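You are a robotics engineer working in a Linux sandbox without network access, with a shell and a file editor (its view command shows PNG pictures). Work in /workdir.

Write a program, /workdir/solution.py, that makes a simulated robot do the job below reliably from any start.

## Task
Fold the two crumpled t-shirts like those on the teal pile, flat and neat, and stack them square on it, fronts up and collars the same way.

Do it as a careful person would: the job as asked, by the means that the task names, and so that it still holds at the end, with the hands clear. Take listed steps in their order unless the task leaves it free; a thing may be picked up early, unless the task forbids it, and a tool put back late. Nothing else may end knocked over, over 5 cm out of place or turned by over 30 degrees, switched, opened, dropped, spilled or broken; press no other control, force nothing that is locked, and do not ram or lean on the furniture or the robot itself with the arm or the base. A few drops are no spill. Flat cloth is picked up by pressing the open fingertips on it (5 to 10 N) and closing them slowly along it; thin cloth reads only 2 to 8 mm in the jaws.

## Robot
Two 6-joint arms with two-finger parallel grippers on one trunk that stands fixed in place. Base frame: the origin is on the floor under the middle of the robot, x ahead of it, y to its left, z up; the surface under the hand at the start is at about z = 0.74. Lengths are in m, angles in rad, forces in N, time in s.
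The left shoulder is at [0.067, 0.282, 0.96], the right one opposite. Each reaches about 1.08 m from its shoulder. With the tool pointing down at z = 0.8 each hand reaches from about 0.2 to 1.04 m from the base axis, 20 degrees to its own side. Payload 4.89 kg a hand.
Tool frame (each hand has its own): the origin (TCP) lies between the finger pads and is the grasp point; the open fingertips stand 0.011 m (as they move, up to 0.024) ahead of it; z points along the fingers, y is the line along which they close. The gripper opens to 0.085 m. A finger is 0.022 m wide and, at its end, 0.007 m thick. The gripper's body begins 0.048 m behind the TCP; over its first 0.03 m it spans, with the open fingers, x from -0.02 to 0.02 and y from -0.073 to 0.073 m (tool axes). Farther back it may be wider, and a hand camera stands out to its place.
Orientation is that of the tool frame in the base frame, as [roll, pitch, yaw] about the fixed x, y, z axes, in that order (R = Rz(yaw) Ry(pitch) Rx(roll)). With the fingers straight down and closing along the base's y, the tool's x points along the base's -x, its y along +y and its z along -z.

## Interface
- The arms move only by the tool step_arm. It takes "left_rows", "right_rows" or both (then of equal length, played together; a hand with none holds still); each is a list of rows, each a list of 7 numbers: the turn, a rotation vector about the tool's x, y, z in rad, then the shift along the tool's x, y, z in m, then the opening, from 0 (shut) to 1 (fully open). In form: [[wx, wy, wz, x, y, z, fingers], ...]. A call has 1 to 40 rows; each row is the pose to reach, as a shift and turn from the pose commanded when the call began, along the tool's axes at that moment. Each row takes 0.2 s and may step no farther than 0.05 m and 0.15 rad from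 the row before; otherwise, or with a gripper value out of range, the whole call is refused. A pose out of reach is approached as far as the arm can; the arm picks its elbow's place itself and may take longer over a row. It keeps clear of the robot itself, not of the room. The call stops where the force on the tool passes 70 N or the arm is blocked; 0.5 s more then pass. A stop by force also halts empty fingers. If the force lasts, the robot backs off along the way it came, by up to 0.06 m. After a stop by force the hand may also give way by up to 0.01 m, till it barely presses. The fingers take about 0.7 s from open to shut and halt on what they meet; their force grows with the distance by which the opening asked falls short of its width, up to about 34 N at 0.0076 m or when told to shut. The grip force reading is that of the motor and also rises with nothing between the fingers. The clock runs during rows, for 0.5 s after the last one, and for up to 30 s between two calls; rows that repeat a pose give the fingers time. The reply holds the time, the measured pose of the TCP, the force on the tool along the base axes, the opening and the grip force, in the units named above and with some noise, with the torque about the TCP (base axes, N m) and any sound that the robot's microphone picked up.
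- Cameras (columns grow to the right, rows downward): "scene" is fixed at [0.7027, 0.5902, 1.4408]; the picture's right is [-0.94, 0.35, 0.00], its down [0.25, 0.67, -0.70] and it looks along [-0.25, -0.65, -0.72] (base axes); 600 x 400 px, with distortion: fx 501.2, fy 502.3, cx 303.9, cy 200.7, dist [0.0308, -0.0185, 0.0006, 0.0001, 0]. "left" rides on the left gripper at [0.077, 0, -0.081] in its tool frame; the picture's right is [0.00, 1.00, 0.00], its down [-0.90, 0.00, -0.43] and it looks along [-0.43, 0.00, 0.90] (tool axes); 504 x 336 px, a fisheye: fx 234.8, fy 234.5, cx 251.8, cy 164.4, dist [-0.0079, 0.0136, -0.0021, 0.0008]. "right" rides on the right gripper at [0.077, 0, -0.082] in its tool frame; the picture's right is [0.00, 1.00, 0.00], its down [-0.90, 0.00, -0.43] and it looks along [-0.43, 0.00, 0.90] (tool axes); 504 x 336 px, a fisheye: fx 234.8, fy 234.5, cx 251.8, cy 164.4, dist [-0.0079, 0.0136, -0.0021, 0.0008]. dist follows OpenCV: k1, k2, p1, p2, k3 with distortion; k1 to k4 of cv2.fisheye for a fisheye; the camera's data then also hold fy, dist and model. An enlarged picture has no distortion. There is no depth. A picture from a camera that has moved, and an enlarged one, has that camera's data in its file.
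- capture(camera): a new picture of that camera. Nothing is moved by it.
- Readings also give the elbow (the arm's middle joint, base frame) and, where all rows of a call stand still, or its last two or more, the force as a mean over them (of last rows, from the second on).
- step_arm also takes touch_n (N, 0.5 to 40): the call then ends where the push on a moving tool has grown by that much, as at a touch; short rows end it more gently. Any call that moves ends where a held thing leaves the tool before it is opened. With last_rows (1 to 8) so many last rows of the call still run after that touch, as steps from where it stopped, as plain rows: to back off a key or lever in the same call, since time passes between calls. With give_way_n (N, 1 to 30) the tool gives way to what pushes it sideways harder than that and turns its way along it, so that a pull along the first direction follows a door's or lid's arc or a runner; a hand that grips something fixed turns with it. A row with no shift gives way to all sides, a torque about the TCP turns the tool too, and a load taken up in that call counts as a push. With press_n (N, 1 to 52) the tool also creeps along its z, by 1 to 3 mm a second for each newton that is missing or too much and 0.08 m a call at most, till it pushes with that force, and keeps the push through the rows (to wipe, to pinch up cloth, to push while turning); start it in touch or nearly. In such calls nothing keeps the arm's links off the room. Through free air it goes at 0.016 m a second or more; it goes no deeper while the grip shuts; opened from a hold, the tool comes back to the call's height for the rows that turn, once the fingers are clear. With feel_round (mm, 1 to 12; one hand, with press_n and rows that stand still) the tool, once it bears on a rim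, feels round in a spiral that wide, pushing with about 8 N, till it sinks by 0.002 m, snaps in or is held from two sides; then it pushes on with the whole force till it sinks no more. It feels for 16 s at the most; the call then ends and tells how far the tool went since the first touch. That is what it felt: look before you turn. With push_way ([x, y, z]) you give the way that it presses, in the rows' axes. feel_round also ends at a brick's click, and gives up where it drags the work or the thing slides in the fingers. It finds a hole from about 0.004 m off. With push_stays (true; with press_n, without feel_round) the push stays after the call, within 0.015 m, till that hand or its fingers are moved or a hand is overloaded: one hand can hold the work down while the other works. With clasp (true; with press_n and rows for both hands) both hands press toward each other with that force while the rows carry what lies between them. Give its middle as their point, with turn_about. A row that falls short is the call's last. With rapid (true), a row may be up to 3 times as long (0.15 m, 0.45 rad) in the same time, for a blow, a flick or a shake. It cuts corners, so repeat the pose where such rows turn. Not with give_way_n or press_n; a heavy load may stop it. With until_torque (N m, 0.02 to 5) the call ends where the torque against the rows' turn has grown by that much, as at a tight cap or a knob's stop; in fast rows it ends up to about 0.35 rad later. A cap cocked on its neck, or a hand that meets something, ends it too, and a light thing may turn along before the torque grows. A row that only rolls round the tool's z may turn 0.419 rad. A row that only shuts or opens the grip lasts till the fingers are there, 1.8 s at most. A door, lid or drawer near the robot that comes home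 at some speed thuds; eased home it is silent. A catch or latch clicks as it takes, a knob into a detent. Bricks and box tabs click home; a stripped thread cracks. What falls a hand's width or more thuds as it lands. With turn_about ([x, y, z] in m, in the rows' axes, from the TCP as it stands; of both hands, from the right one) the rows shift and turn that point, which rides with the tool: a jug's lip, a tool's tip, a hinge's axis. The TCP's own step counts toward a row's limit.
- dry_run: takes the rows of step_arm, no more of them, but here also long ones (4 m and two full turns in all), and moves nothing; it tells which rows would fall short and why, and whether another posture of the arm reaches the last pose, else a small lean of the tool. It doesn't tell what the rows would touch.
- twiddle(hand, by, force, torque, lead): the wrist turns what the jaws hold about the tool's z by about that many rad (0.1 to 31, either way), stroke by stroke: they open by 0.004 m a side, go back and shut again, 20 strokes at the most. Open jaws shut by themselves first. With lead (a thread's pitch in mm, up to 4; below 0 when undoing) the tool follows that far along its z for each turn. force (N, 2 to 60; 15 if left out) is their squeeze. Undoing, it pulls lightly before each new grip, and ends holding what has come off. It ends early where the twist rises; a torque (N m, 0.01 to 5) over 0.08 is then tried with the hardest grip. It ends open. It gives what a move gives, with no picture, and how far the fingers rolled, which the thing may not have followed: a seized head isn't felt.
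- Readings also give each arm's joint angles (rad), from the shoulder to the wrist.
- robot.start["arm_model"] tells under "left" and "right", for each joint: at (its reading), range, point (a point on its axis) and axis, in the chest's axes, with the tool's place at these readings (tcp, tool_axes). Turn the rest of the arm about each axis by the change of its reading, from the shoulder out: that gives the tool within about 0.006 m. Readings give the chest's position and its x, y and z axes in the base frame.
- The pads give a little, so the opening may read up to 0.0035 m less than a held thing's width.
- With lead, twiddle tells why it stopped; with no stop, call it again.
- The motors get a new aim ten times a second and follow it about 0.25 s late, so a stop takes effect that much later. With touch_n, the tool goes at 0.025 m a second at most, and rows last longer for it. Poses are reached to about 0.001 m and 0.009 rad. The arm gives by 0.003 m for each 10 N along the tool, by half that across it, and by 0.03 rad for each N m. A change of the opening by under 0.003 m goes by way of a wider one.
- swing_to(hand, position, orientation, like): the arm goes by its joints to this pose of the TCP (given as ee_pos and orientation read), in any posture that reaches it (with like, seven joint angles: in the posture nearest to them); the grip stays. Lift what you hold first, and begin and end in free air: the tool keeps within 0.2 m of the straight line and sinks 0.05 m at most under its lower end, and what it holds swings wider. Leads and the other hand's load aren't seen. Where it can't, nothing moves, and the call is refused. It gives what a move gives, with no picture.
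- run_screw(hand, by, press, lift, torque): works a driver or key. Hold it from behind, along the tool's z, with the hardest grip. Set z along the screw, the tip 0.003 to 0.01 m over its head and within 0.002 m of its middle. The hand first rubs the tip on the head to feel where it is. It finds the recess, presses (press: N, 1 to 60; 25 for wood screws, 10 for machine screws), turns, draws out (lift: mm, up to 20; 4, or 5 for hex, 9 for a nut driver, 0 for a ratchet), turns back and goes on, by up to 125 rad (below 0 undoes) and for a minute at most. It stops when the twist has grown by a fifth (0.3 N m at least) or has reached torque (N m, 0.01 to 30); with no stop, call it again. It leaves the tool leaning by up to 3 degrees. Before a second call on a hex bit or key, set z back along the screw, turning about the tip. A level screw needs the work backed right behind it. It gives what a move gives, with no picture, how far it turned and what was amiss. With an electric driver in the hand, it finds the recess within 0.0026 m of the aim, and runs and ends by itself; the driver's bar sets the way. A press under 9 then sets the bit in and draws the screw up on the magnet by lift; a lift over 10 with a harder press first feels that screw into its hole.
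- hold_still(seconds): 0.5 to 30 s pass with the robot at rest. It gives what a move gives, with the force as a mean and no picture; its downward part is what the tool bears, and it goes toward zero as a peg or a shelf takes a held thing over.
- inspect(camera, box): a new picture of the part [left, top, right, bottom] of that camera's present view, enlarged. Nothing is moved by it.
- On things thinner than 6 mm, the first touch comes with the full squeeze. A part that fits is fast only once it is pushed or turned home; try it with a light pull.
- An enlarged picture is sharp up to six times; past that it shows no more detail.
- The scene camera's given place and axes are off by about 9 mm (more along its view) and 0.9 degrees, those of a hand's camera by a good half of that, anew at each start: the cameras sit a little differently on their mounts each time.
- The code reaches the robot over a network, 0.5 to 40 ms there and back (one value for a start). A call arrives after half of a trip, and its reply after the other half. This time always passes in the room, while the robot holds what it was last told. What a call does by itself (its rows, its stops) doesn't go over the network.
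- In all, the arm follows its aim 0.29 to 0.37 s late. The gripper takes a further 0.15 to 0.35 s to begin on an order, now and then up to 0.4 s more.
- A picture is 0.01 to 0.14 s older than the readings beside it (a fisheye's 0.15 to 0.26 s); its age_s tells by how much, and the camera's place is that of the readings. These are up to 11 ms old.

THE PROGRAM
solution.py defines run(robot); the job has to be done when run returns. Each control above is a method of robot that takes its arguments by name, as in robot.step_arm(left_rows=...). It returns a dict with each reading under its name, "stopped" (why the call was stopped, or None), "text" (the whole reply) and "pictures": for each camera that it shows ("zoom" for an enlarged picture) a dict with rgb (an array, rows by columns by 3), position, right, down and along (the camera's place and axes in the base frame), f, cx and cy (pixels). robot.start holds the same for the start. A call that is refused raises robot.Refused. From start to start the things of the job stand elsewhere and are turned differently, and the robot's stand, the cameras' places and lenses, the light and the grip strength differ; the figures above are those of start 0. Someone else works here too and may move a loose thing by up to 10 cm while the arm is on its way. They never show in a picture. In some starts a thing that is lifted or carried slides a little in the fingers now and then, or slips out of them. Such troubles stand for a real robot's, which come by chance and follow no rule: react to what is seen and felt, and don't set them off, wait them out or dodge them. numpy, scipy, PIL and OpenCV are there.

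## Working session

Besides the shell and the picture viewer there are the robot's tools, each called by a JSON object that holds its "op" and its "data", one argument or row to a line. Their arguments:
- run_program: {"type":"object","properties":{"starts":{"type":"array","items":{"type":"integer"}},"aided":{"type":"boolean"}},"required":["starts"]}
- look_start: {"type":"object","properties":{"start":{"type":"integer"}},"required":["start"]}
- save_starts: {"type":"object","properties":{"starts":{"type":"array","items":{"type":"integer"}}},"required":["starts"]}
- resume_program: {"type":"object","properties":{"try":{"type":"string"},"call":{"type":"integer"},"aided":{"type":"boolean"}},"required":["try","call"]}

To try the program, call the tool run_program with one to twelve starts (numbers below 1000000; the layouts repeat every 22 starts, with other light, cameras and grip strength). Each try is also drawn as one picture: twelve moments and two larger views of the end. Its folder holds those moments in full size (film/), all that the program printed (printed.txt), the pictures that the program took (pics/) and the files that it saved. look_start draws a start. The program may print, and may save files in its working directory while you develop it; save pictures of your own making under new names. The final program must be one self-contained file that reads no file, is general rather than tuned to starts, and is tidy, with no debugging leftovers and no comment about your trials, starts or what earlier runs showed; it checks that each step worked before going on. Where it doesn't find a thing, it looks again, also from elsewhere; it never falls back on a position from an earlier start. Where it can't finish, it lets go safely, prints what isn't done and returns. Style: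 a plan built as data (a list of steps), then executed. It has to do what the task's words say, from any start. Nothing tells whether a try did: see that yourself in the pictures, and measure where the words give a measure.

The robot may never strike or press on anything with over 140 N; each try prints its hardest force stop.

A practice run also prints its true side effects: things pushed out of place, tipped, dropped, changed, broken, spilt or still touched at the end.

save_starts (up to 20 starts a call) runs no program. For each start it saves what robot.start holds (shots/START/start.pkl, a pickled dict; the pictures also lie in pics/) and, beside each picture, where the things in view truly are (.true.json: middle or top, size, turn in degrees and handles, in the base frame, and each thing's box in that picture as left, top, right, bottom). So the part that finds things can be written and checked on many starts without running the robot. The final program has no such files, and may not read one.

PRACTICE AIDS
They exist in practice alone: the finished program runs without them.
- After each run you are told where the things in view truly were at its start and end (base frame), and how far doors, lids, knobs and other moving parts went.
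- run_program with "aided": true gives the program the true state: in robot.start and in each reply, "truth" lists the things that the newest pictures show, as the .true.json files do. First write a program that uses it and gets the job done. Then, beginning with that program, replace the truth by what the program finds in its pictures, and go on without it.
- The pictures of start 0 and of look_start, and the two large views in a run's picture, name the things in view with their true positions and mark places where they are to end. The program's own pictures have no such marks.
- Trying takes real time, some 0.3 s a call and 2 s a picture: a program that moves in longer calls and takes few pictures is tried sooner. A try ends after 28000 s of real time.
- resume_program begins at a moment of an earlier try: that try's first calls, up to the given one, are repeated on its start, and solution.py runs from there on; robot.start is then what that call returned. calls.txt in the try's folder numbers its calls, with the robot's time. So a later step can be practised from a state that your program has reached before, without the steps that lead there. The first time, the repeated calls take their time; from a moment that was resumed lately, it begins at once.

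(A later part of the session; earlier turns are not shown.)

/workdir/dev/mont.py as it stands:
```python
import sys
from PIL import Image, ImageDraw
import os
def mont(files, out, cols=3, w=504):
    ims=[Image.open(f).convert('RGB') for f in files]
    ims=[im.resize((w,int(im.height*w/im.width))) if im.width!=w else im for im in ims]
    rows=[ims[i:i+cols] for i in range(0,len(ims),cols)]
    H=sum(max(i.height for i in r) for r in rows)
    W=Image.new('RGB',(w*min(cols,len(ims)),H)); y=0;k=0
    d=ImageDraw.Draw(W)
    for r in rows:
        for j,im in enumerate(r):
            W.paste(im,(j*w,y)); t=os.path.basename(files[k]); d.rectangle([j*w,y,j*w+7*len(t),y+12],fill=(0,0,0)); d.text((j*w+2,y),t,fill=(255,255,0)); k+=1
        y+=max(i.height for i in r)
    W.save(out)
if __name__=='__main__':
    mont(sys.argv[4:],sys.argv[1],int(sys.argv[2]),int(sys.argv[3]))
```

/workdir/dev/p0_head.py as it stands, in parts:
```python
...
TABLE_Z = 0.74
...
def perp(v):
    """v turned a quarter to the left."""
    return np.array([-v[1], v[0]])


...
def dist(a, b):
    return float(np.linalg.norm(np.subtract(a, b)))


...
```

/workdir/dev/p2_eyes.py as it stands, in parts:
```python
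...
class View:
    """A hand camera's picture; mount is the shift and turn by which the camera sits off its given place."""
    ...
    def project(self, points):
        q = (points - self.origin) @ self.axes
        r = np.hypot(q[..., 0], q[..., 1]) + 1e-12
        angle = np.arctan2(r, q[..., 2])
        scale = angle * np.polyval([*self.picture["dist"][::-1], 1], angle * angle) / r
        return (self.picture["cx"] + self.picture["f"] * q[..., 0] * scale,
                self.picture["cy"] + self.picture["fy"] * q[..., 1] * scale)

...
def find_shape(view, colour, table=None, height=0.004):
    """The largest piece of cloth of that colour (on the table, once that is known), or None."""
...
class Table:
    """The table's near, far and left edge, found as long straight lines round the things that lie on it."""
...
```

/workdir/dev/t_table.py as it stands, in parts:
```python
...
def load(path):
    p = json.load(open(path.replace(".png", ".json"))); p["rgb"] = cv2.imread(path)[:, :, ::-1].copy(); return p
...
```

{"op": "run_program", "data": {
  "starts": [0,1,2,3,13,18],
  "aided": true
}}

```text
start 0: the program ran to its end; ended at 133 s after 59 calls; force stops 0; side effects: none; picture: runs/006_start0/film.png
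truly, at the start (base frame, m): orange t-shirt middle [0.715, 0.226, 0.774], its own corners (two of the hem, then the upper outer ends) [[0.632, 0.208, 0.742], [0.702, 0.229, 0.741], [0.765, 0.129, 0.741], [0.65, 0.287, 0.741]], the middle of its top edge [0.794, 0.212, 0.745], 19% lying open; green t-shirt middle [0.68, -0.065, 0.779], its own corners (two of the hem, then the upper outer ends) [[0.685, -0.111, 0.741], [0.655, -0.068, 0.742], [0.67, 0.021, 0.749], [0.743, -0.103, 0.741]], the middle of its top edge [0.659, -0.042, 0.813], 17% lying open; folded class t-shirt middle [0.48, -0.34, 0.771], turned -89.0 degrees; folded class t-shirt middle [0.49, -0.336, 0.75], turned -91.0 degrees
truly, at the end (base frame, m): orange t-shirt middle [0.515, 0.089, 0.747], its own corners (two of the hem, then the upper outer ends) [[0.383, -0.064, 0.768], [0.377, 0.22, 0.755], [0.566, 0.271, 0.741], [0.573, -0.082, 0.748]], the middle of its top edge [0.718, 0.096, 0.742], 75% lying open; green t-shirt middle [0.808, -0.436, 0.771], its own corners (two of the hem, then the upper outer ends) [[0.826, -0.371, 0.742], [0.821, -0.369, 0.749], [0.778, -0.439, 0.755], [0.883, -0.441, 0.745]], the middle of its top edge [0.743, -0.394, 0.768], 17% lying open; folded class t-shirt middle [0.48, -0.34, 0.771], turned -89.0 degrees; folded class t-shirt middle [0.49, -0.336, 0.75], turned -91.0 degrees

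start 1: the program ran to its end; ended at 127 s after 58 calls; force stops 0; side effects: none; picture: runs/006_start1/film.png
truly, at the start (base frame, m): orange t-shirt middle [0.619, 0.195, 0.774], its own corners (two of the hem, then the upper outer ends) [[0.538, 0.22, 0.742], [0.609, 0.203, 0.741], [0.615, 0.085, 0.741], [0.592, 0.279, 0.741]], the middle of its top edge [0.681, 0.144, 0.745], 18% lying open; green t-shirt middle [0.647, -0.168, 0.778], its own corners (two of the hem, then the upper outer ends) [[0.635, -0.214, 0.741], [0.622, -0.162, 0.742], [0.667, -0.085, 0.749], [0.693, -0.226, 0.741]], the middle of its top edge [0.635, -0.139, 0.813], 17% lying open; folded class t-shirt middle [0.48, -0.44, 0.771], turned -89.0 degrees; folded class t-shirt middle [0.49, -0.436, 0.75], turned -91.0 degrees
truly, at the end (base frame, m): orange t-shirt middle [0.519, -0.005, 0.746], its own corners (two of the hem, then the upper outer ends) [[0.374, -0.151, 0.757], [0.347, 0.134, 0.774], [0.671, 0.166, 0.749], [0.541, -0.155, 0.741]], the middle of its top edge [0.717, -0.02, 0.742], 77% lying open; green t-shirt middle [0.804, -0.548, 0.766], its own corners (two of the hem, then the upper outer ends) [[0.788, -0.469, 0.742], [0.861, -0.487, 0.742], [0.788, -0.541, 0.755], [0.889, -0.618, 0.741]], the middle of its top edge [0.77, -0.512, 0.783], 19% lying open; folded class t-shirt middle [0.48, -0.44, 0.771], turned -89.0 degrees; folded class t-shirt middle [0.49, -0.436, 0.75], turned -91.0 degrees

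start 2: the program ran to its end; ended at 144 s after 59 calls; force stops 0; side effects: none; picture: runs/006_start2/film.png
truly, at the start (base frame, m): orange t-shirt middle [0.689, 0.056, 0.774], its own corners (two of the hem, then the upper outer ends) [[0.612, 0.022, 0.742], [0.677, 0.056, 0.741], [0.758, -0.029, 0.741], [0.614, 0.103, 0.741]], the middle of its top edge [0.77, 0.058, 0.745], 18% lying open; green t-shirt middle [0.742, -0.196, 0.778], its own corners (two of the hem, then the upper outer ends) [[0.739, -0.242, 0.741], [0.717, -0.194, 0.742], [0.746, -0.11, 0.749], [0.798, -0.244, 0.741]], the middle of its top edge [0.725, -0.17, 0.813], 17% lying open; folded class t-shirt middle [0.53, -0.49, 0.771], turned -89.0 degrees; folded class t-shirt middle [0.54, -0.486, 0.75], turned -91.0 degrees
truly, at the end (base frame, m): orange t-shirt middle [0.551, 0.032, 0.751], its own corners (two of the hem, then the upper outer ends) [[0.787, 0.029, 0.742], [0.656, -0.13, 0.742], [0.415, -0.071, 0.745], [0.633, 0.156, 0.75]], the middle of its top edge [0.452, 0.12, 0.752], 52% lying open; green t-shirt middle [0.872, -0.593, 0.77], its own corners (two of the hem, then the upper outer ends) [[0.894, -0.537, 0.741], [0.899, -0.527, 0.742], [0.848, -0.555, 0.75], [0.952, -0.622, 0.741]], the middle of its top edge [0.809, -0.557, 0.777], 18% lying open; folded class t-shirt middle [0.53, -0.49, 0.771], turned -89.0 degrees; folded class t-shirt middle [0.54, -0.486, 0.75], turned -91.0 degrees

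start 3: the program ran to its end; ended at 130 s after 59 calls; force stops 0; side effects: none; picture: runs/006_start3/film.png
truly, at the start (base frame, m): orange t-shirt middle [0.516, 0.194, 0.774], its own corners (two of the hem, then the upper outer ends) [[0.437, 0.164, 0.742], [0.504, 0.195, 0.741], [0.58, 0.105, 0.741], [0.444, 0.245, 0.741]], the middle of its top edge [0.597, 0.191, 0.745], 18% lying open; green t-shirt middle [0.59, -0.167, 0.778], its own corners (two of the hem, then the upper outer ends) [[0.583, -0.213, 0.741], [0.565, -0.162, 0.742], [0.603, -0.081, 0.749], [0.641, -0.22, 0.741]], the middle of its top edge [0.576, -0.139, 0.813], 16% lying open; folded class t-shirt middle [0.38, -0.44, 0.771], turned -89.0 degrees; folded class t-shirt middle [0.39, -0.436, 0.75], turned -91.0 degrees
truly, at the end (base frame, m): orange t-shirt middle [0.487, 0.63, 0.767], its own corners (two of the hem, then the upper outer ends) [[0.495, 0.623, 0.742], [0.486, 0.646, 0.753], [0.56, 0.593, 0.741], [0.425, 0.598, 0.741]], the middle of its top edge [0.483, 0.679, 0.741], 21% lying open; green t-shirt middle [0.411, -0.018, 0.747], its own corners (two of the hem, then the upper outer ends) [[0.267, -0.156, 0.758], [0.277, 0.13, 0.756], [0.462, 0.152, 0.748], [0.518, -0.22, 0.752]], the middle of its top edge [0.61, -0.019, 0.742], 76% lying open; folded class t-shirt middle [0.38, -0.44, 0.771], turned -89.0 degrees; folded class t-shirt middle [0.39, -0.436, 0.75], turned -91.0 degrees

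start 13: the program crashed; ended at 114 s after 49 calls; force stops 0; side effects: tee green is still touched; picture: runs/006_start13/film.png
truly, at the start (base frame, m): orange t-shirt middle [0.78, 0.391, 0.774], its own corners (two of the hem, then the upper outer ends) [[0.706, 0.349, 0.742], [0.767, 0.39, 0.741], [0.857, 0.313, 0.741], [0.7, 0.43, 0.741]], the middle of its top edge [0.86, 0.402, 0.745], 19% lying open; green t-shirt middle [0.805, 0.034, 0.779], its own corners (two of the hem, then the upper outer ends) [[0.817, -0.011, 0.741], [0.78, 0.028, 0.742], [0.782, 0.117, 0.749], [0.873, 0.005, 0.741]], the middle of its top edge [0.78, 0.053, 0.813], 17% lying open; folded class t-shirt middle [0.58, -0.24, 0.771], turned -89.0 degrees; folded class t-shirt middle [0.59, -0.236, 0.75], turned -91.0 degrees
truly, at the end (base frame, m): orange t-shirt middle [0.69, 0.833, 0.767], its own corners (two of the hem, then the upper outer ends) [[0.673, 0.803, 0.748], [0.68, 0.829, 0.743], [0.791, 0.811, 0.741], [0.644, 0.806, 0.741]], the middle of its top edge [0.672, 0.853, 0.742], 20% lying open; green t-shirt middle [0.638, 0.353, 0.754], its own corners (two of the hem, then the upper outer ends) [[0.671, 0.505, 0.766], [0.648, 0.464, 0.764], [0.685, 0.203, 0.76], [0.736, 0.286, 0.748]], the middle of its top edge [0.595, 0.239, 0.742], 33% lying open; folded class t-shirt middle [0.59, -0.236, 0.75], turned -91.0 degrees; folded class t-shirt middle [0.58, -0.24, 0.771], turned -89.0 degrees
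Traceback (most recent call last):
  File "solution.py", line 622, in run
    c.spread(colour, by_side(corner_pinch(*s.tip(Y)), corner_pinch(*s.tip(-Y))), 0.56, 0.36)
    ~~~~~~~~^^^^^^^^^^^^^^^^^^^^^^^^^^^^^^^^^^^^^^^^^^^^^^^^^^^^^^^^^^^^^^^^^^^^^^^^^^^^^^^^
  File "solution.py", line 544, in spread
    self.pinch(pinches, {h: -SIDE[h] * 40 - swing / 2 for h in HANDS})
    ~~~~~~~~~~^^^^^^^^^^^^^^^^^^^^^^^^^^^^^^^^^^^^^^^^^^^^^^^^^^^^^^^^
  File "solution.py", line 485, in pinch
    self.check_held(pinches)
    ~~~~~~~~~~~~~~~^^^^^^^^^
  File "solution.py", line 490, in check_held
    raise Setback(f"no cloth in the {' and '.join(empty)} hand")
<run_path>.Setback: no cloth in the right hand

start 18: the program crashed; ended at 49 s after 26 calls; force stops 0; side effects: none; picture: runs/006_start18/film.png
truly, at the start (base frame, m): orange t-shirt middle [0.862, 0.294, 0.774], its own corners (two of the hem, then the upper outer ends) [[0.779, 0.311, 0.742], [0.852, 0.301, 0.741], [0.869, 0.185, 0.741], [0.828, 0.376, 0.741]], the middle of its top edge [0.93, 0.249, 0.745], 18% lying open; green t-shirt middle [0.897, -0.099, 0.778], its own corners (two of the hem, then the upper outer ends) [[0.893, -0.145, 0.741], [0.871, -0.096, 0.742], [0.904, -0.013, 0.749], [0.951, -0.148, 0.741]], the middle of its top edge [0.88, -0.072, 0.813], 17% lying open; folded class t-shirt middle [0.68, -0.34, 0.771], turned -89.0 degrees; folded class t-shirt middle [0.69, -0.336, 0.75], turned -91.0 degrees
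truly, at the end (base frame, m): orange t-shirt middle [0.786, 0.733, 0.769], its own corners (two of the hem, then the upper outer ends) [[0.697, 0.702, 0.742], [0.763, 0.697, 0.741], [0.869, 0.666, 0.741], [0.729, 0.767, 0.741]], the middle of its top edge [0.822, 0.75, 0.741], 21% lying open; green t-shirt middle [0.9, -0.101, 0.775], its own corners (two of the hem, then the upper outer ends) [[0.893, -0.145, 0.741], [0.871, -0.096, 0.742], [0.904, -0.012, 0.75], [0.951, -0.148, 0.741]], the middle of its top edge [0.884, -0.075, 0.798], 18% lying open; folded class t-shirt middle [0.68, -0.34, 0.771], turned -89.0 degrees; folded class t-shirt middle [0.69, -0.336, 0.75], turned -91.0 degrees
Traceback (most recent call last):
  File "solution.py", line 618, in run
    c.lay_line("left", colour)
    ~~~~~~~~~~^^^^^^^^^^^^^^^^
  File "solution.py", line 516, in lay_line
    self.carry({hand: Aim(over((here[:2] + start) / 2, 0.4))},
    ~~~~~~~~~~^^^^^^^^^^^^^^^^^^^^^^^^^^^^^^^^^^^^^^^^^^^^^^^^
  File "solution.py", line 496, in carry
    self.check_held([h for h in HANDS if any(h in leg for leg in legs)])
    ~~~~~~~~~~~~~~~^^^^^^^^^^^^^^^^^^^^^^^^^^^^^^^^^^^^^^^^^^^^^^^^^^^^^
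  File "solution.py", line 490, in check_held
    raise Setback(f"no cloth in the {' and '.join(empty)} hand")
<run_path>.Setback: no cloth in the left hand
```

```bash
cd /workdir; cat > dev/sheet.py <<'EOF'
import sys,glob
from PIL import Image, ImageDraw
# usage: sheet.py run_prefix [scale] [first] [last]
pre=sys.argv[1]; sc=float(sys.argv[2]) if len(sys.argv)>2 else 0.75
a=int(sys.argv[3]) if len(sys.argv)>3 else 0; b=int(sys.argv[4]) if len(sys.argv)>4 else 999
w,h=int(320*sc),int(300*sc); per=2000//w
rows=[]
for d in sorted(glob.glob(f'runs/{pre}*')):
    fs=sorted(glob.glob(d+'/o[0-9]*.png'))[a:b]
    for i in range(0,len(fs),per): rows.append((d,fs[i:i+per]))
W=Image.new('RGB',(w*max(len(r[1]) for r in rows),h*len(rows))); D=ImageDraw.Draw(W)
for j,(d,fs) in enumerate(rows):
    for i,f in enumerate(fs):
        W.paste(Image.open(f).resize((w,h),Image.LANCZOS),(i*w,j*h)); t=d.split('_')[-1].replace('start','s')+' '+f.split('/')[-1][:-4]
        D.rectangle([i*w,j*h,i*w+6*len(t)+4,j*h+11],fill=0); D.text((i*w+2,j*h),t,fill=(255,255,0))
W.save('m.png'); print(W.size)
EOF
python3 dev/sheet.py 006 0.85 2
```

```text
(1360, 1275)
```

View /workdir/m.png

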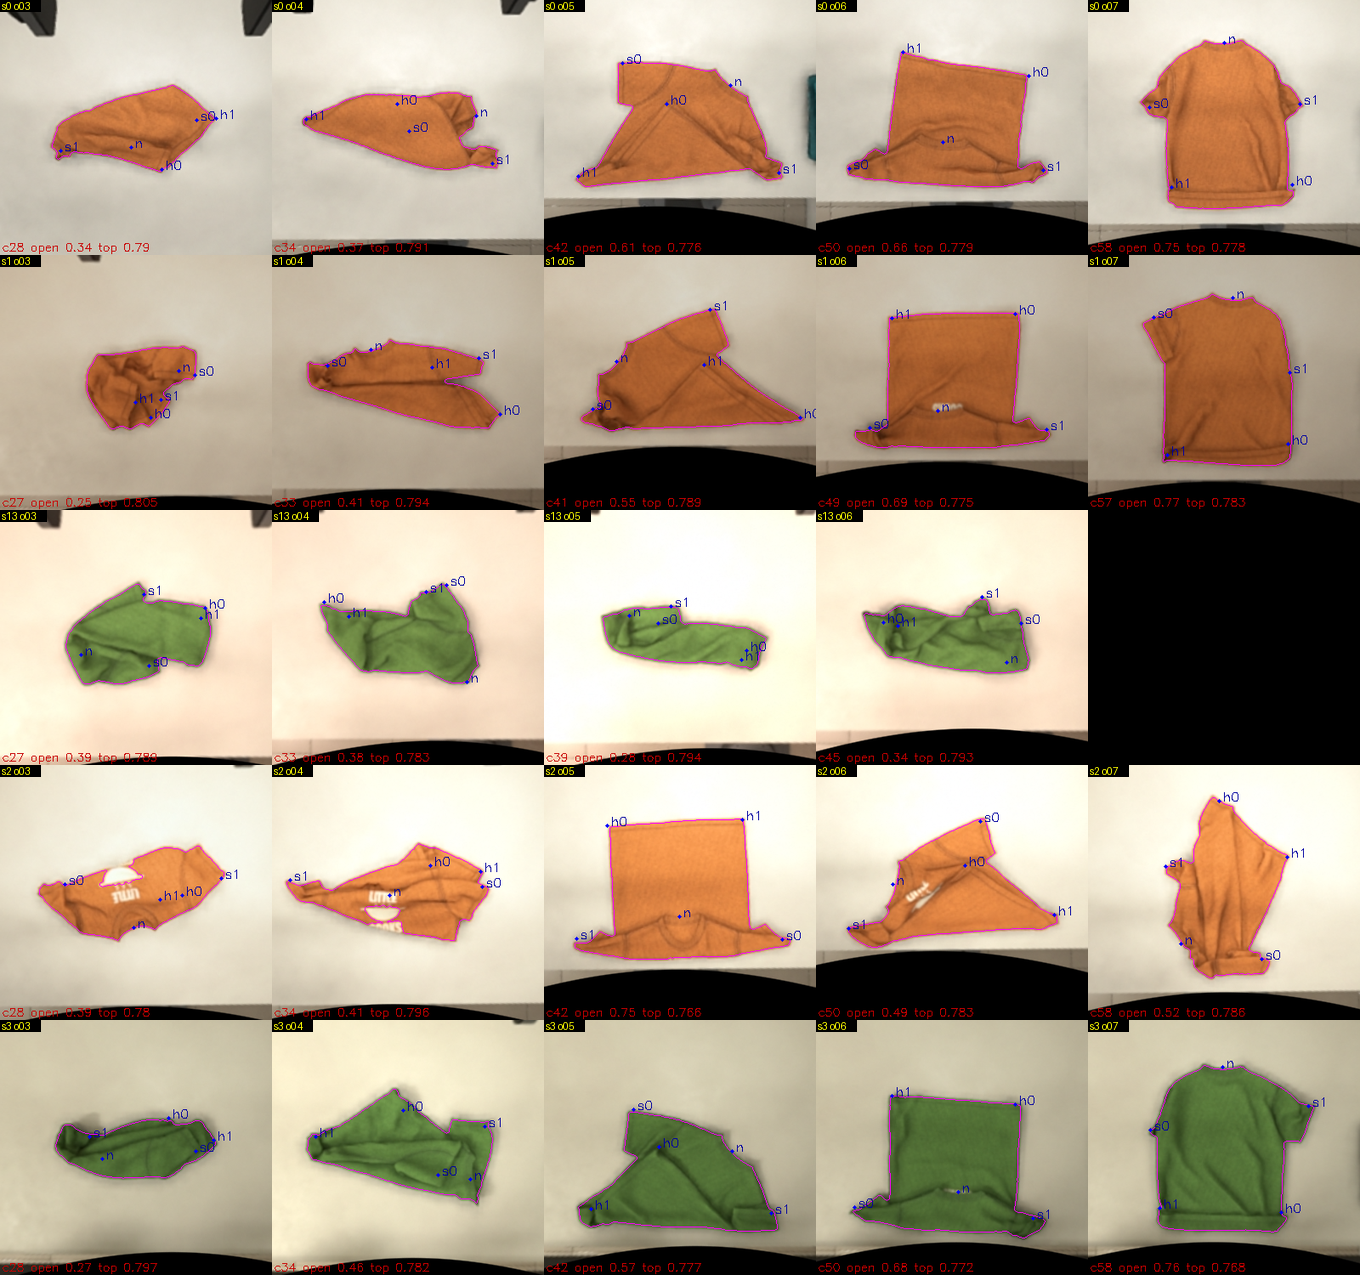

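```bash
cd /workdir; sed 's/array//g; s/np.float64//g' runs/006_start0/log.txt | cut -c1-230 | sed 's/|r \[0.45.*//' ; echo; tail -4 runs/006_start18/log.txt | cut -c1-260; tail -2 runs/006_start13/log.txt | cut -c1-260; grep -h "width" runs/006*/log.txt | cut -c1-40
```

```text
[c15 9s/52] survey {'teal': ([ 0.47628671, -0.33754597]), 'green': ([ 0.68224464, -0.05947784]), 'orange': ([0.71528799, 0.22720868])} {'near': 0.28800000000000003, 'far': 0.982, 'left': 0.8520000000000001} [0.568      0.09245403]
[c17 21s/64] look o01 green [ 0.677 -0.063] area 0.0211 len 0.198 True open 0.17 top 0.865 [[0.685, -0.111, 0.741], [0.655, -0.068, 0.742], [0.67, 0.021, 0.749], [0.743, -0.103, 0.741]] [0.659, -0.042, 0.813]
[c18 26s/142] grabbed  |l [0.45, 0.508, 1.118] F[0.6, -0.6, 0.5] o0.0853 |r [0.677, -0.063, 0.788] F[0.3, -0.2, 3.0] o0.006
[c19 28s/195] carried  |l [0.451, 0.508, 1.117] F[-0.8, 0.5, -0.3] o0.0853 |r [0.78, -0.439, 0.814] F[-0.5, 0.1, 0.7] o0.0058
[c22 32s/239] look o02 orange [0.718 0.224] area 0.0250 len 0.221 True open 0.19 top 0.852 [[0.632, 0.208, 0.742], [0.702, 0.229, 0.741], [0.765, 0.129, 0.741], [0.65, 0.287, 0.741]] [0.794, 0.212, 0.745]
[c23 34s/247] over {'left': (([0.649, 0.281]), -51)}  |l [0.654, 0.275, 0.776] F[0.2, 0.2, 0.3] o0.0428 
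[c24 42s/372] pinched  |l [0.655, 0.275, 0.77] F[1.5, 1.5, 6.7] o0.0069 
[c25 47s/423] carried  |l [0.567, 0.322, 0.78] F[-0.2, 0.3, 0.7] o0.0064 
[c28 50s/439] look o03 orange [0.603 0.135] area 0.0477 len 0.386 True open 0.34 top 0.79 [[0.506, 0.075, 0.742], [0.625, -0.053, 0.746], [0.622, -0.007, 0.741], [0.55, 0.313, 0.745]] [0.557, 0.148, 0.753]
[c29 53s/443] over {'left': (([ 0.624, -0.025]), -86)}  |l [0.626, -0.028, 0.77] F[0.4, 0.1, -0.5] o0.0422 
[c30 56s/468] pinched  |l [0.627, -0.028, 0.766] F[-1.3, -0.6, 7.2] o0.0032 
[c31 61s/506] carried  |l [0.566, 0.32, 0.777] F[-0.9, -0.4, -1.6] o0.0032 
[c34 65s/518] look o04 orange [0.553 0.092] area 0.0527 len 0.468 True open 0.37 top 0.791 [[0.609, 0.117, 0.742], [0.574, 0.332, 0.762], [0.545, 0.09, 0.742], [0.47, -0.107, 0.746]] [0.581, -0.069, 0.754]
[c35 67s/523] over {'left': (([0.568, 0.318]), -93), 'right': (([ 0.483, -0.098]), 72)}  |l [0.567, 0.325, 0.776] F[1.0, 0.2, -0.7] o0.043 |r [0.482, -0.099, 0.769] F[0.2, -0.7, 0.4] o0.0427
[c36 77s/604] pinched  |l [0.568, 0.325, 0.766] F[1.1, -0.1, 7.1] o0.0036 |r [0.483, -0.099, 0.766] F[-0.9, -0.5, 7.8] o0.0052
[c37 79s/621] carried  |l [0.567, 0.297, 1.176] F[-0.8, 0.5, 1.0] o0.0036 |r [0.566, -0.111, 1.173] F[0.3, 0.6, 0.0] o0.0047
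[c38 82s/643] carried stopped in row 2 (left hand): the force on the tool changed by as much as was asked; the commanded pose now lies on the row's line, as far along as the tool got |l [0.566, 0.35, 1.177] F[0.3, -2.2, 0.4] o0.00
[c38 82s/643] width 0.5105046744199706 stopped in row 2 (left hand): the force on the tool changed by as much as was asked; the commanded pose now lies on the row's line, as far along as the tool got |l [0.566, 0.35, 1.177] F[0.3,
[c39 86s/676] carried  |l [0.363, 0.35, 0.774] F[-0.5, -2.8, 0.4] o0.0036 |r [0.359, -0.163, 0.78] F[-0.3, 2.8, -0.9] o0.0047
[c42 90s/697] look o05 orange [0.457 0.053] area 0.0881 len 0.482 True open 0.61 top 0.776 [[0.513, 0.085, 0.751], [0.342, 0.294, 0.749], [0.61, 0.19, 0.741], [0.352, -0.179, 0.748]] [0.558, -0.064, 0.745]
[c43 92s/701] over {'left': (([0.591, 0.142]), -1), 'right': (([ 0.354, -0.167]), 54)}  |l [0.594, 0.14, 0.778] F[-0.2, 0.7, 0.2] o0.0427 |r [0.354, -0.165, 0.771] F[0.6, -0.1, 0.1] o0.0426
[c44 101s/821] pinched  |l [0.595, 0.14, 0.766] F[-0.4, 0.4, 7.0] o0.0047 |r [0.354, -0.164, 0.766] F[-1.3, -1.4, 14.0] o0.0052
[c45 104s/874] carried  |l [0.567, 0.285, 1.217] F[0.4, 0.0, -1.3] o0.0039 |r [0.572, -0.106, 1.218] F[-0.7, 0.0, -1.1] o0.0052
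[c46 106s/904] carried stopped in row 1 (left hand): the force on the tool changed by as much as was asked; the commanded pose now lies on the row's line, as far along as the tool got |l [0.564, 0.308, 1.216] F[0.4, -3.7, -0.9] o0
[c46 106s/904] width 0.4344467584553454 stopped in row 1 (left hand): the force on the tool changed by as much as was asked; the commanded pose now lies on the row's line, as far along as the tool got |l [0.564, 0.308, 1.216] F[0.
[c47 110s/966] carried  |l [0.364, 0.308, 0.778] F[0.1, -1.5, 0.4] o0.0039 |r [0.359, -0.122, 0.776] F[0.1, 1.9, -0.2] o0.0052
[c50 115s/993] look o06 orange [0.466 0.101] area 0.0947 len 0.477 True open 0.66 top 0.779 [[0.588, -0.078, 0.742], [0.644, 0.218, 0.747], [0.37, 0.343, 0.754], [0.365, -0.112, 0.75]] [0.432, 0.123, 0.746]
[c51 117s/998] over {'left': (([0.626, 0.209]), 31), 'right': (([ 0.577, -0.053]), -49)}  |l [0.624, 0.202, 0.771] F[-0.7, -0.1, -0.2] o0.0425 |r [0.578, -0.052, 0.77] F[0.3, 0.8, -0.3] o0.0432
[c52 121s/1047] pinched  |l [0.624, 0.202, 0.766] F[-1.2, 0.6, 7.8] o0.0031 |r [0.578, -0.051, 0.766] F[-0.5, 1.5, 6.5] o0.0038
[c53 123s/1069] carried  |l [0.567, 0.218, 1.237] F[-0.8, -1.4, -1.1] o0.0031 |r [0.572, -0.033, 1.233] F[0.5, -0.4, 0.0] o0.0038
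[c54 125s/1081] carried stopped in row 1 (left hand): the force on the tool changed by as much as was asked; the commanded pose now lies on the row's line, as far along as the tool got |l [0.567, 0.229, 1.237] F[0.1, -2.7, -1.2] o
[c54 125s/1081] width 0.270142554157504 stopped in row 1 (left hand): the force on the tool changed by as much as was asked; the commanded pose now lies on the row's line, as far along as the tool got |l [0.567, 0.229, 1.237] F[0.
[c55 128s/1121] carried  |l [0.359, 0.232, 0.778] F[0.1, -4.9, 0.3] o0.0031 |r [0.36, -0.048, 0.778] F[-0.2, 5.3, -0.2] o0.0038
[c58 133s/1146] look o07 orange [0.518 0.095] area 0.1094 len 0.427 True open 0.75 top 0.778 [[0.383, -0.064, 0.768], [0.377, 0.22, 0.755], [0.566, 0.271, 0.741], [0.573, -0.082, 0.748]] [0.718, 0.096, 0.742]

[c22 32s/232] look o02 green [ 0.9   -0.092] area 0.0244 len 0.206 True open 0.17 top 0.865 [[0.893, -0.145, 0.741], [0.871, -0.096, 0.742], [0.904, -0.013, 0.749], [0.951, -0.148, 0.741]] [0.88, -0.072, 0.813]
[c24 43s/265] over {'left': (array([ 0.974, -0.14 ]), -34)}  |l [0.973, -0.138, 0.867] F[1.0, 0.2, 0.5] o0.0429 |r [0.449, -0.326, 1.119] F[0.6, -1.2, 0.4] o0.0851
[c25 44s/272] pinched  |l [0.973, -0.138, 0.867] F[-0.4, -0.5, -0.4] o0.0429 |r [0.45, -0.326, 1.119] F[0.9, 0.0, 0.2] o0.0851
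[c26 49s/291] carried  |l [0.77, 0.326, 0.78] F[-0.1, 0.3, 0.0] o0.0 |r [0.449, -0.326, 1.119] F[-0.3, 1.0, 0.5] o0.0851
[c48 106s/789] over {'left': (array([0.645, 0.436]), -122), 'right': (array([0.557, 0.087]), 76)}  |l [0.645, 0.436, 0.769] F[1.3, 0.2, 2.1] o0.0426 |r [0.554, 0.09, 0.774] F[0.0, -0.2, -0.4] o0.0433
[c49 114s/930] pinched  |l [0.645, 0.436, 0.77] F[-0.4, 0.6, 7.2] o0.0043 |r [0.554, 0.09, 0.764] F[-0.4, -1.1, 6.0] o0.0002
[c38 82s/643] width 0.5105046744199706 s
[c46 106s/904] width 0.4344467584553454 
[c54 125s/1081] width 0.270142554157504 
[c37 73s/588] width 0.48480789682655495 
[c45 95s/788] width 0.4282002313743018 s
[c53 118s/1033] width 0.2753151266938473
[c38 85s/625] width 0.48930196634515855 
[c46 113s/892] width 0.47610168714554624
[c54 136s/1118] width 0.1228101336644670
[c38 79s/684] width 0.4757273183799313 s
[c46 104s/970] width 0.4466077340658946 
[c54 122s/1144] width 0.2859354583351267
```

```bash
cd /workdir; python3 dev/mont.py m.png 3 504 $(ls runs/006_start{0,1,3}/pics/*zoom.png)
```

```text
(no output)
```

View /workdir/m.png

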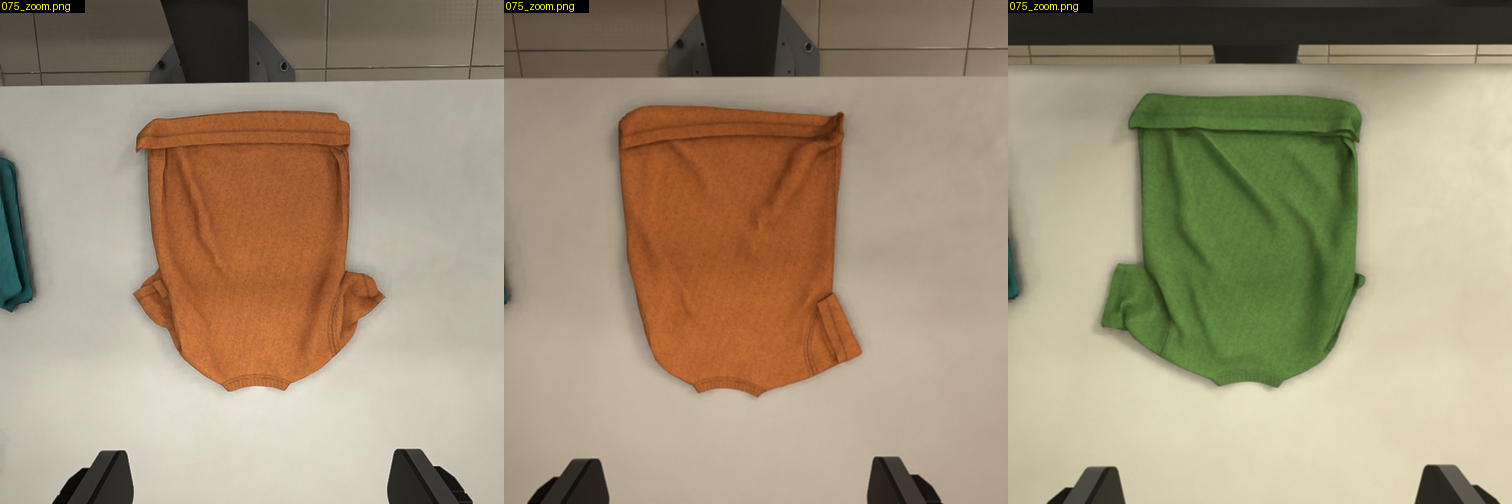

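```bash
cd /workdir; cat > dev/lib.py <<'EOF'
import sys,glob,json,time,pickle,os
for _f in sorted(glob.glob('/workdir/dev/p[0-9]*.py')): exec(compile(open(_f).read(),_f,'exec'))
np.set_printoptions(precision=3,suppress=True,linewidth=170)
def load_view(f):
    hand,pic,mount,colour,truth,table=pickle.load(open(f,'rb'))
    T=Table.__new__(Table); T.__dict__.update(table)
    return View(hand,pic,mount),colour,truth,T
def load_shape(f,level=0.004):
    v,c,t,T=load_view(f); return find_shape(v,c,T,level),t
def aligned(v,origin,up,half=0.3,res=0.001,h=0.004):
    right=-perp(up); a=np.arange(-half,half,res)
    P=origin+a[None,:,None]*right-a[:,None,None]*up
    u,w=v.project(np.dstack([P,np.full(P.shape[:2],TABLE_Z+h)]))
    return cv2.remap(v.rgb,u.astype('f4'),w.astype('f4'),cv2.INTER_CUBIC)
EOF
cat > /tmp/a.py <<'EOF'
exec(open('dev/lib.py').read())
ims=[]
for f in ['006_start0/v05','006_start3/v05','006_start2/v05']:
    s,t=load_shape(f'runs/{f}.pkl'); print(t['own_corners'],t['neck'])
    im=aligned(s.view,s.centre.round(1),X)
    for k in range(0,600,50): im[k,::4]=(0,0,255); im[::4,k]=(0,0,255)
    ims.append(im)
    c=cv2.approxPolyDP((s.outline*1000).astype('f4'),3,True)[:,0]; print(s.centre.round(1),c.round().astype(int).tolist())
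cv2.imwrite('m.png',np.hstack(ims)[:,:,::-1])
for f in sorted(glob.glob('runs/006*/v0[567].pkl')):
    v,c,t,T=load_view(f); o=np.array(t['own_corners']+[t['neck']])
    print(f[9:],c,'hem',round(dist(o[0],o[1]),3),'s0-n',round(dist(o[2],o[4]),3),'s1-n',round(dist(o[3],o[4]),3),'ss',round(dist(o[2],o[3]),3),'h0s0',round(dist(o[0],o[2]),3),'h1s1',round(dist(o[1],o[3]),3),'h-n',round(dist(o[0],o[4]),3),round(dist(o[1],o[4]),3))
EOF
python3 /tmp/a.py
```

```text
[[0.513, 0.085, 0.751], [0.342, 0.294, 0.749], [0.61, 0.19, 0.741], [0.352, -0.179, 0.748]] [0.558, -0.064, 0.745]
[0.5 0.1] [[334, 296], [320, 278], [362, -98], [362, -110], [338, -144], [336, -160], [342, -184], [354, -180], [374, -184], [390, -146], [424, -146], [508, -108], [530, -104], [554, -64], [594, -28], [592, -2], [610, 86], [612, 178], [608, 200], [520, 200], [510, 168], [502, 166], [442, 206], [370, 246], [362, 256], [354, 282], [340, 296]]
[[0.422, 0.077, 0.757], [0.275, 0.238, 0.755], [0.509, 0.138, 0.743], [0.266, -0.186, 0.75]] [0.412, -0.095, 0.745]
[0.3 0. ] [[280, 268], [248, 262], [234, 240], [246, 176], [234, 74], [234, -34], [224, -106], [226, -194], [230, -200], [266, -194], [286, -176], [374, -142], [396, -106], [420, -82], [450, -68], [454, -46], [486, 30], [504, 128], [504, 146], [500, 150], [414, 160], [402, 134], [394, 130], [332, 190]]
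[[0.676, 0.175, 0.744], [0.69, -0.142, 0.749], [0.407, -0.237, 0.757], [0.409, 0.247, 0.759]] [0.461, 0.005, 0.746]
[0.5 0. ] [[406, -254], [416, -226], [444, -196], [432, -170], [436, -160], [688, -144], [692, -138], [690, -34], [674, 166], [670, 170], [420, 158], [416, 168], [426, 194], [400, 224], [400, 250], [390, 252], [380, 230], [362, 124], [362, 34], [366, 28], [370, -124], [394, -248]]
start0/v05.pkl orange hem 0.27 s0-n 0.259 s1-n 0.236 ss 0.45 h0s0 0.143 h1s1 0.473 h-n 0.156 0.418
start0/v06.pkl orange hem 0.301 s0-n 0.229 s1-n 0.244 ss 0.455 h0s0 0.474 h1s1 0.432 h-n 0.254 0.232
start0/v07.pkl orange hem 0.284 s0-n 0.232 s1-n 0.23 ss 0.353 h0s0 0.383 h1s1 0.36 h-n 0.372 0.363
start1/v05.pkl orange hem 0.259 s0-n 0.125 s1-n 0.253 ss 0.363 h0s0 0.489 h1s1 0.131 h-n 0.452 0.206
start1/v06.pkl orange hem 0.291 s0-n 0.165 s1-n 0.259 ss 0.415 h0s0 0.435 h1s1 0.449 h-n 0.292 0.244
start1/v07.pkl orange hem 0.287 s0-n 0.192 s1-n 0.222 ss 0.346 h0s0 0.434 h1s1 0.35 h-n 0.367 0.402
start13/v05.pkl green hem 0.026 s0-n 0.073 s1-n 0.103 ss 0.051 h0s0 0.218 h1s1 0.208 h-n 0.289 0.284
start13/v06.pkl green hem 0.036 s0-n 0.1 s1-n 0.166 ss 0.112 h0s0 0.325 h1s1 0.212 h-n 0.306 0.272
start2/v05.pkl orange hem 0.317 s0-n 0.248 s1-n 0.248 ss 0.484 h0s0 0.492 h1s1 0.48 h-n 0.274 0.272
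start2/v06.pkl orange hem 0.241 s0-n 0.253 s1-n 0.148 ss 0.399 h0s0 0.117 h1s1 0.484 h-n 0.181 0.386
start2/v07.pkl orange hem 0.206 s0-n 0.195 s1-n 0.185 ss 0.315 h0s0 0.385 h1s1 0.287 h-n 0.347 0.323
start3/v05.pkl green hem 0.218 s0-n 0.252 s1-n 0.172 ss 0.405 h0s0 0.107 h1s1 0.424 h-n 0.173 0.36
start3/v06.pkl green hem 0.291 s0-n 0.247 s1-n 0.188 ss 0.422 h0s0 0.45 h1s1 0.44 h-n 0.247 0.274
start3/v07.pkl green hem 0.286 s0-n 0.226 s1-n 0.221 ss 0.376 h0s0 0.365 h1s1 0.425 h-n 0.37 0.365
```

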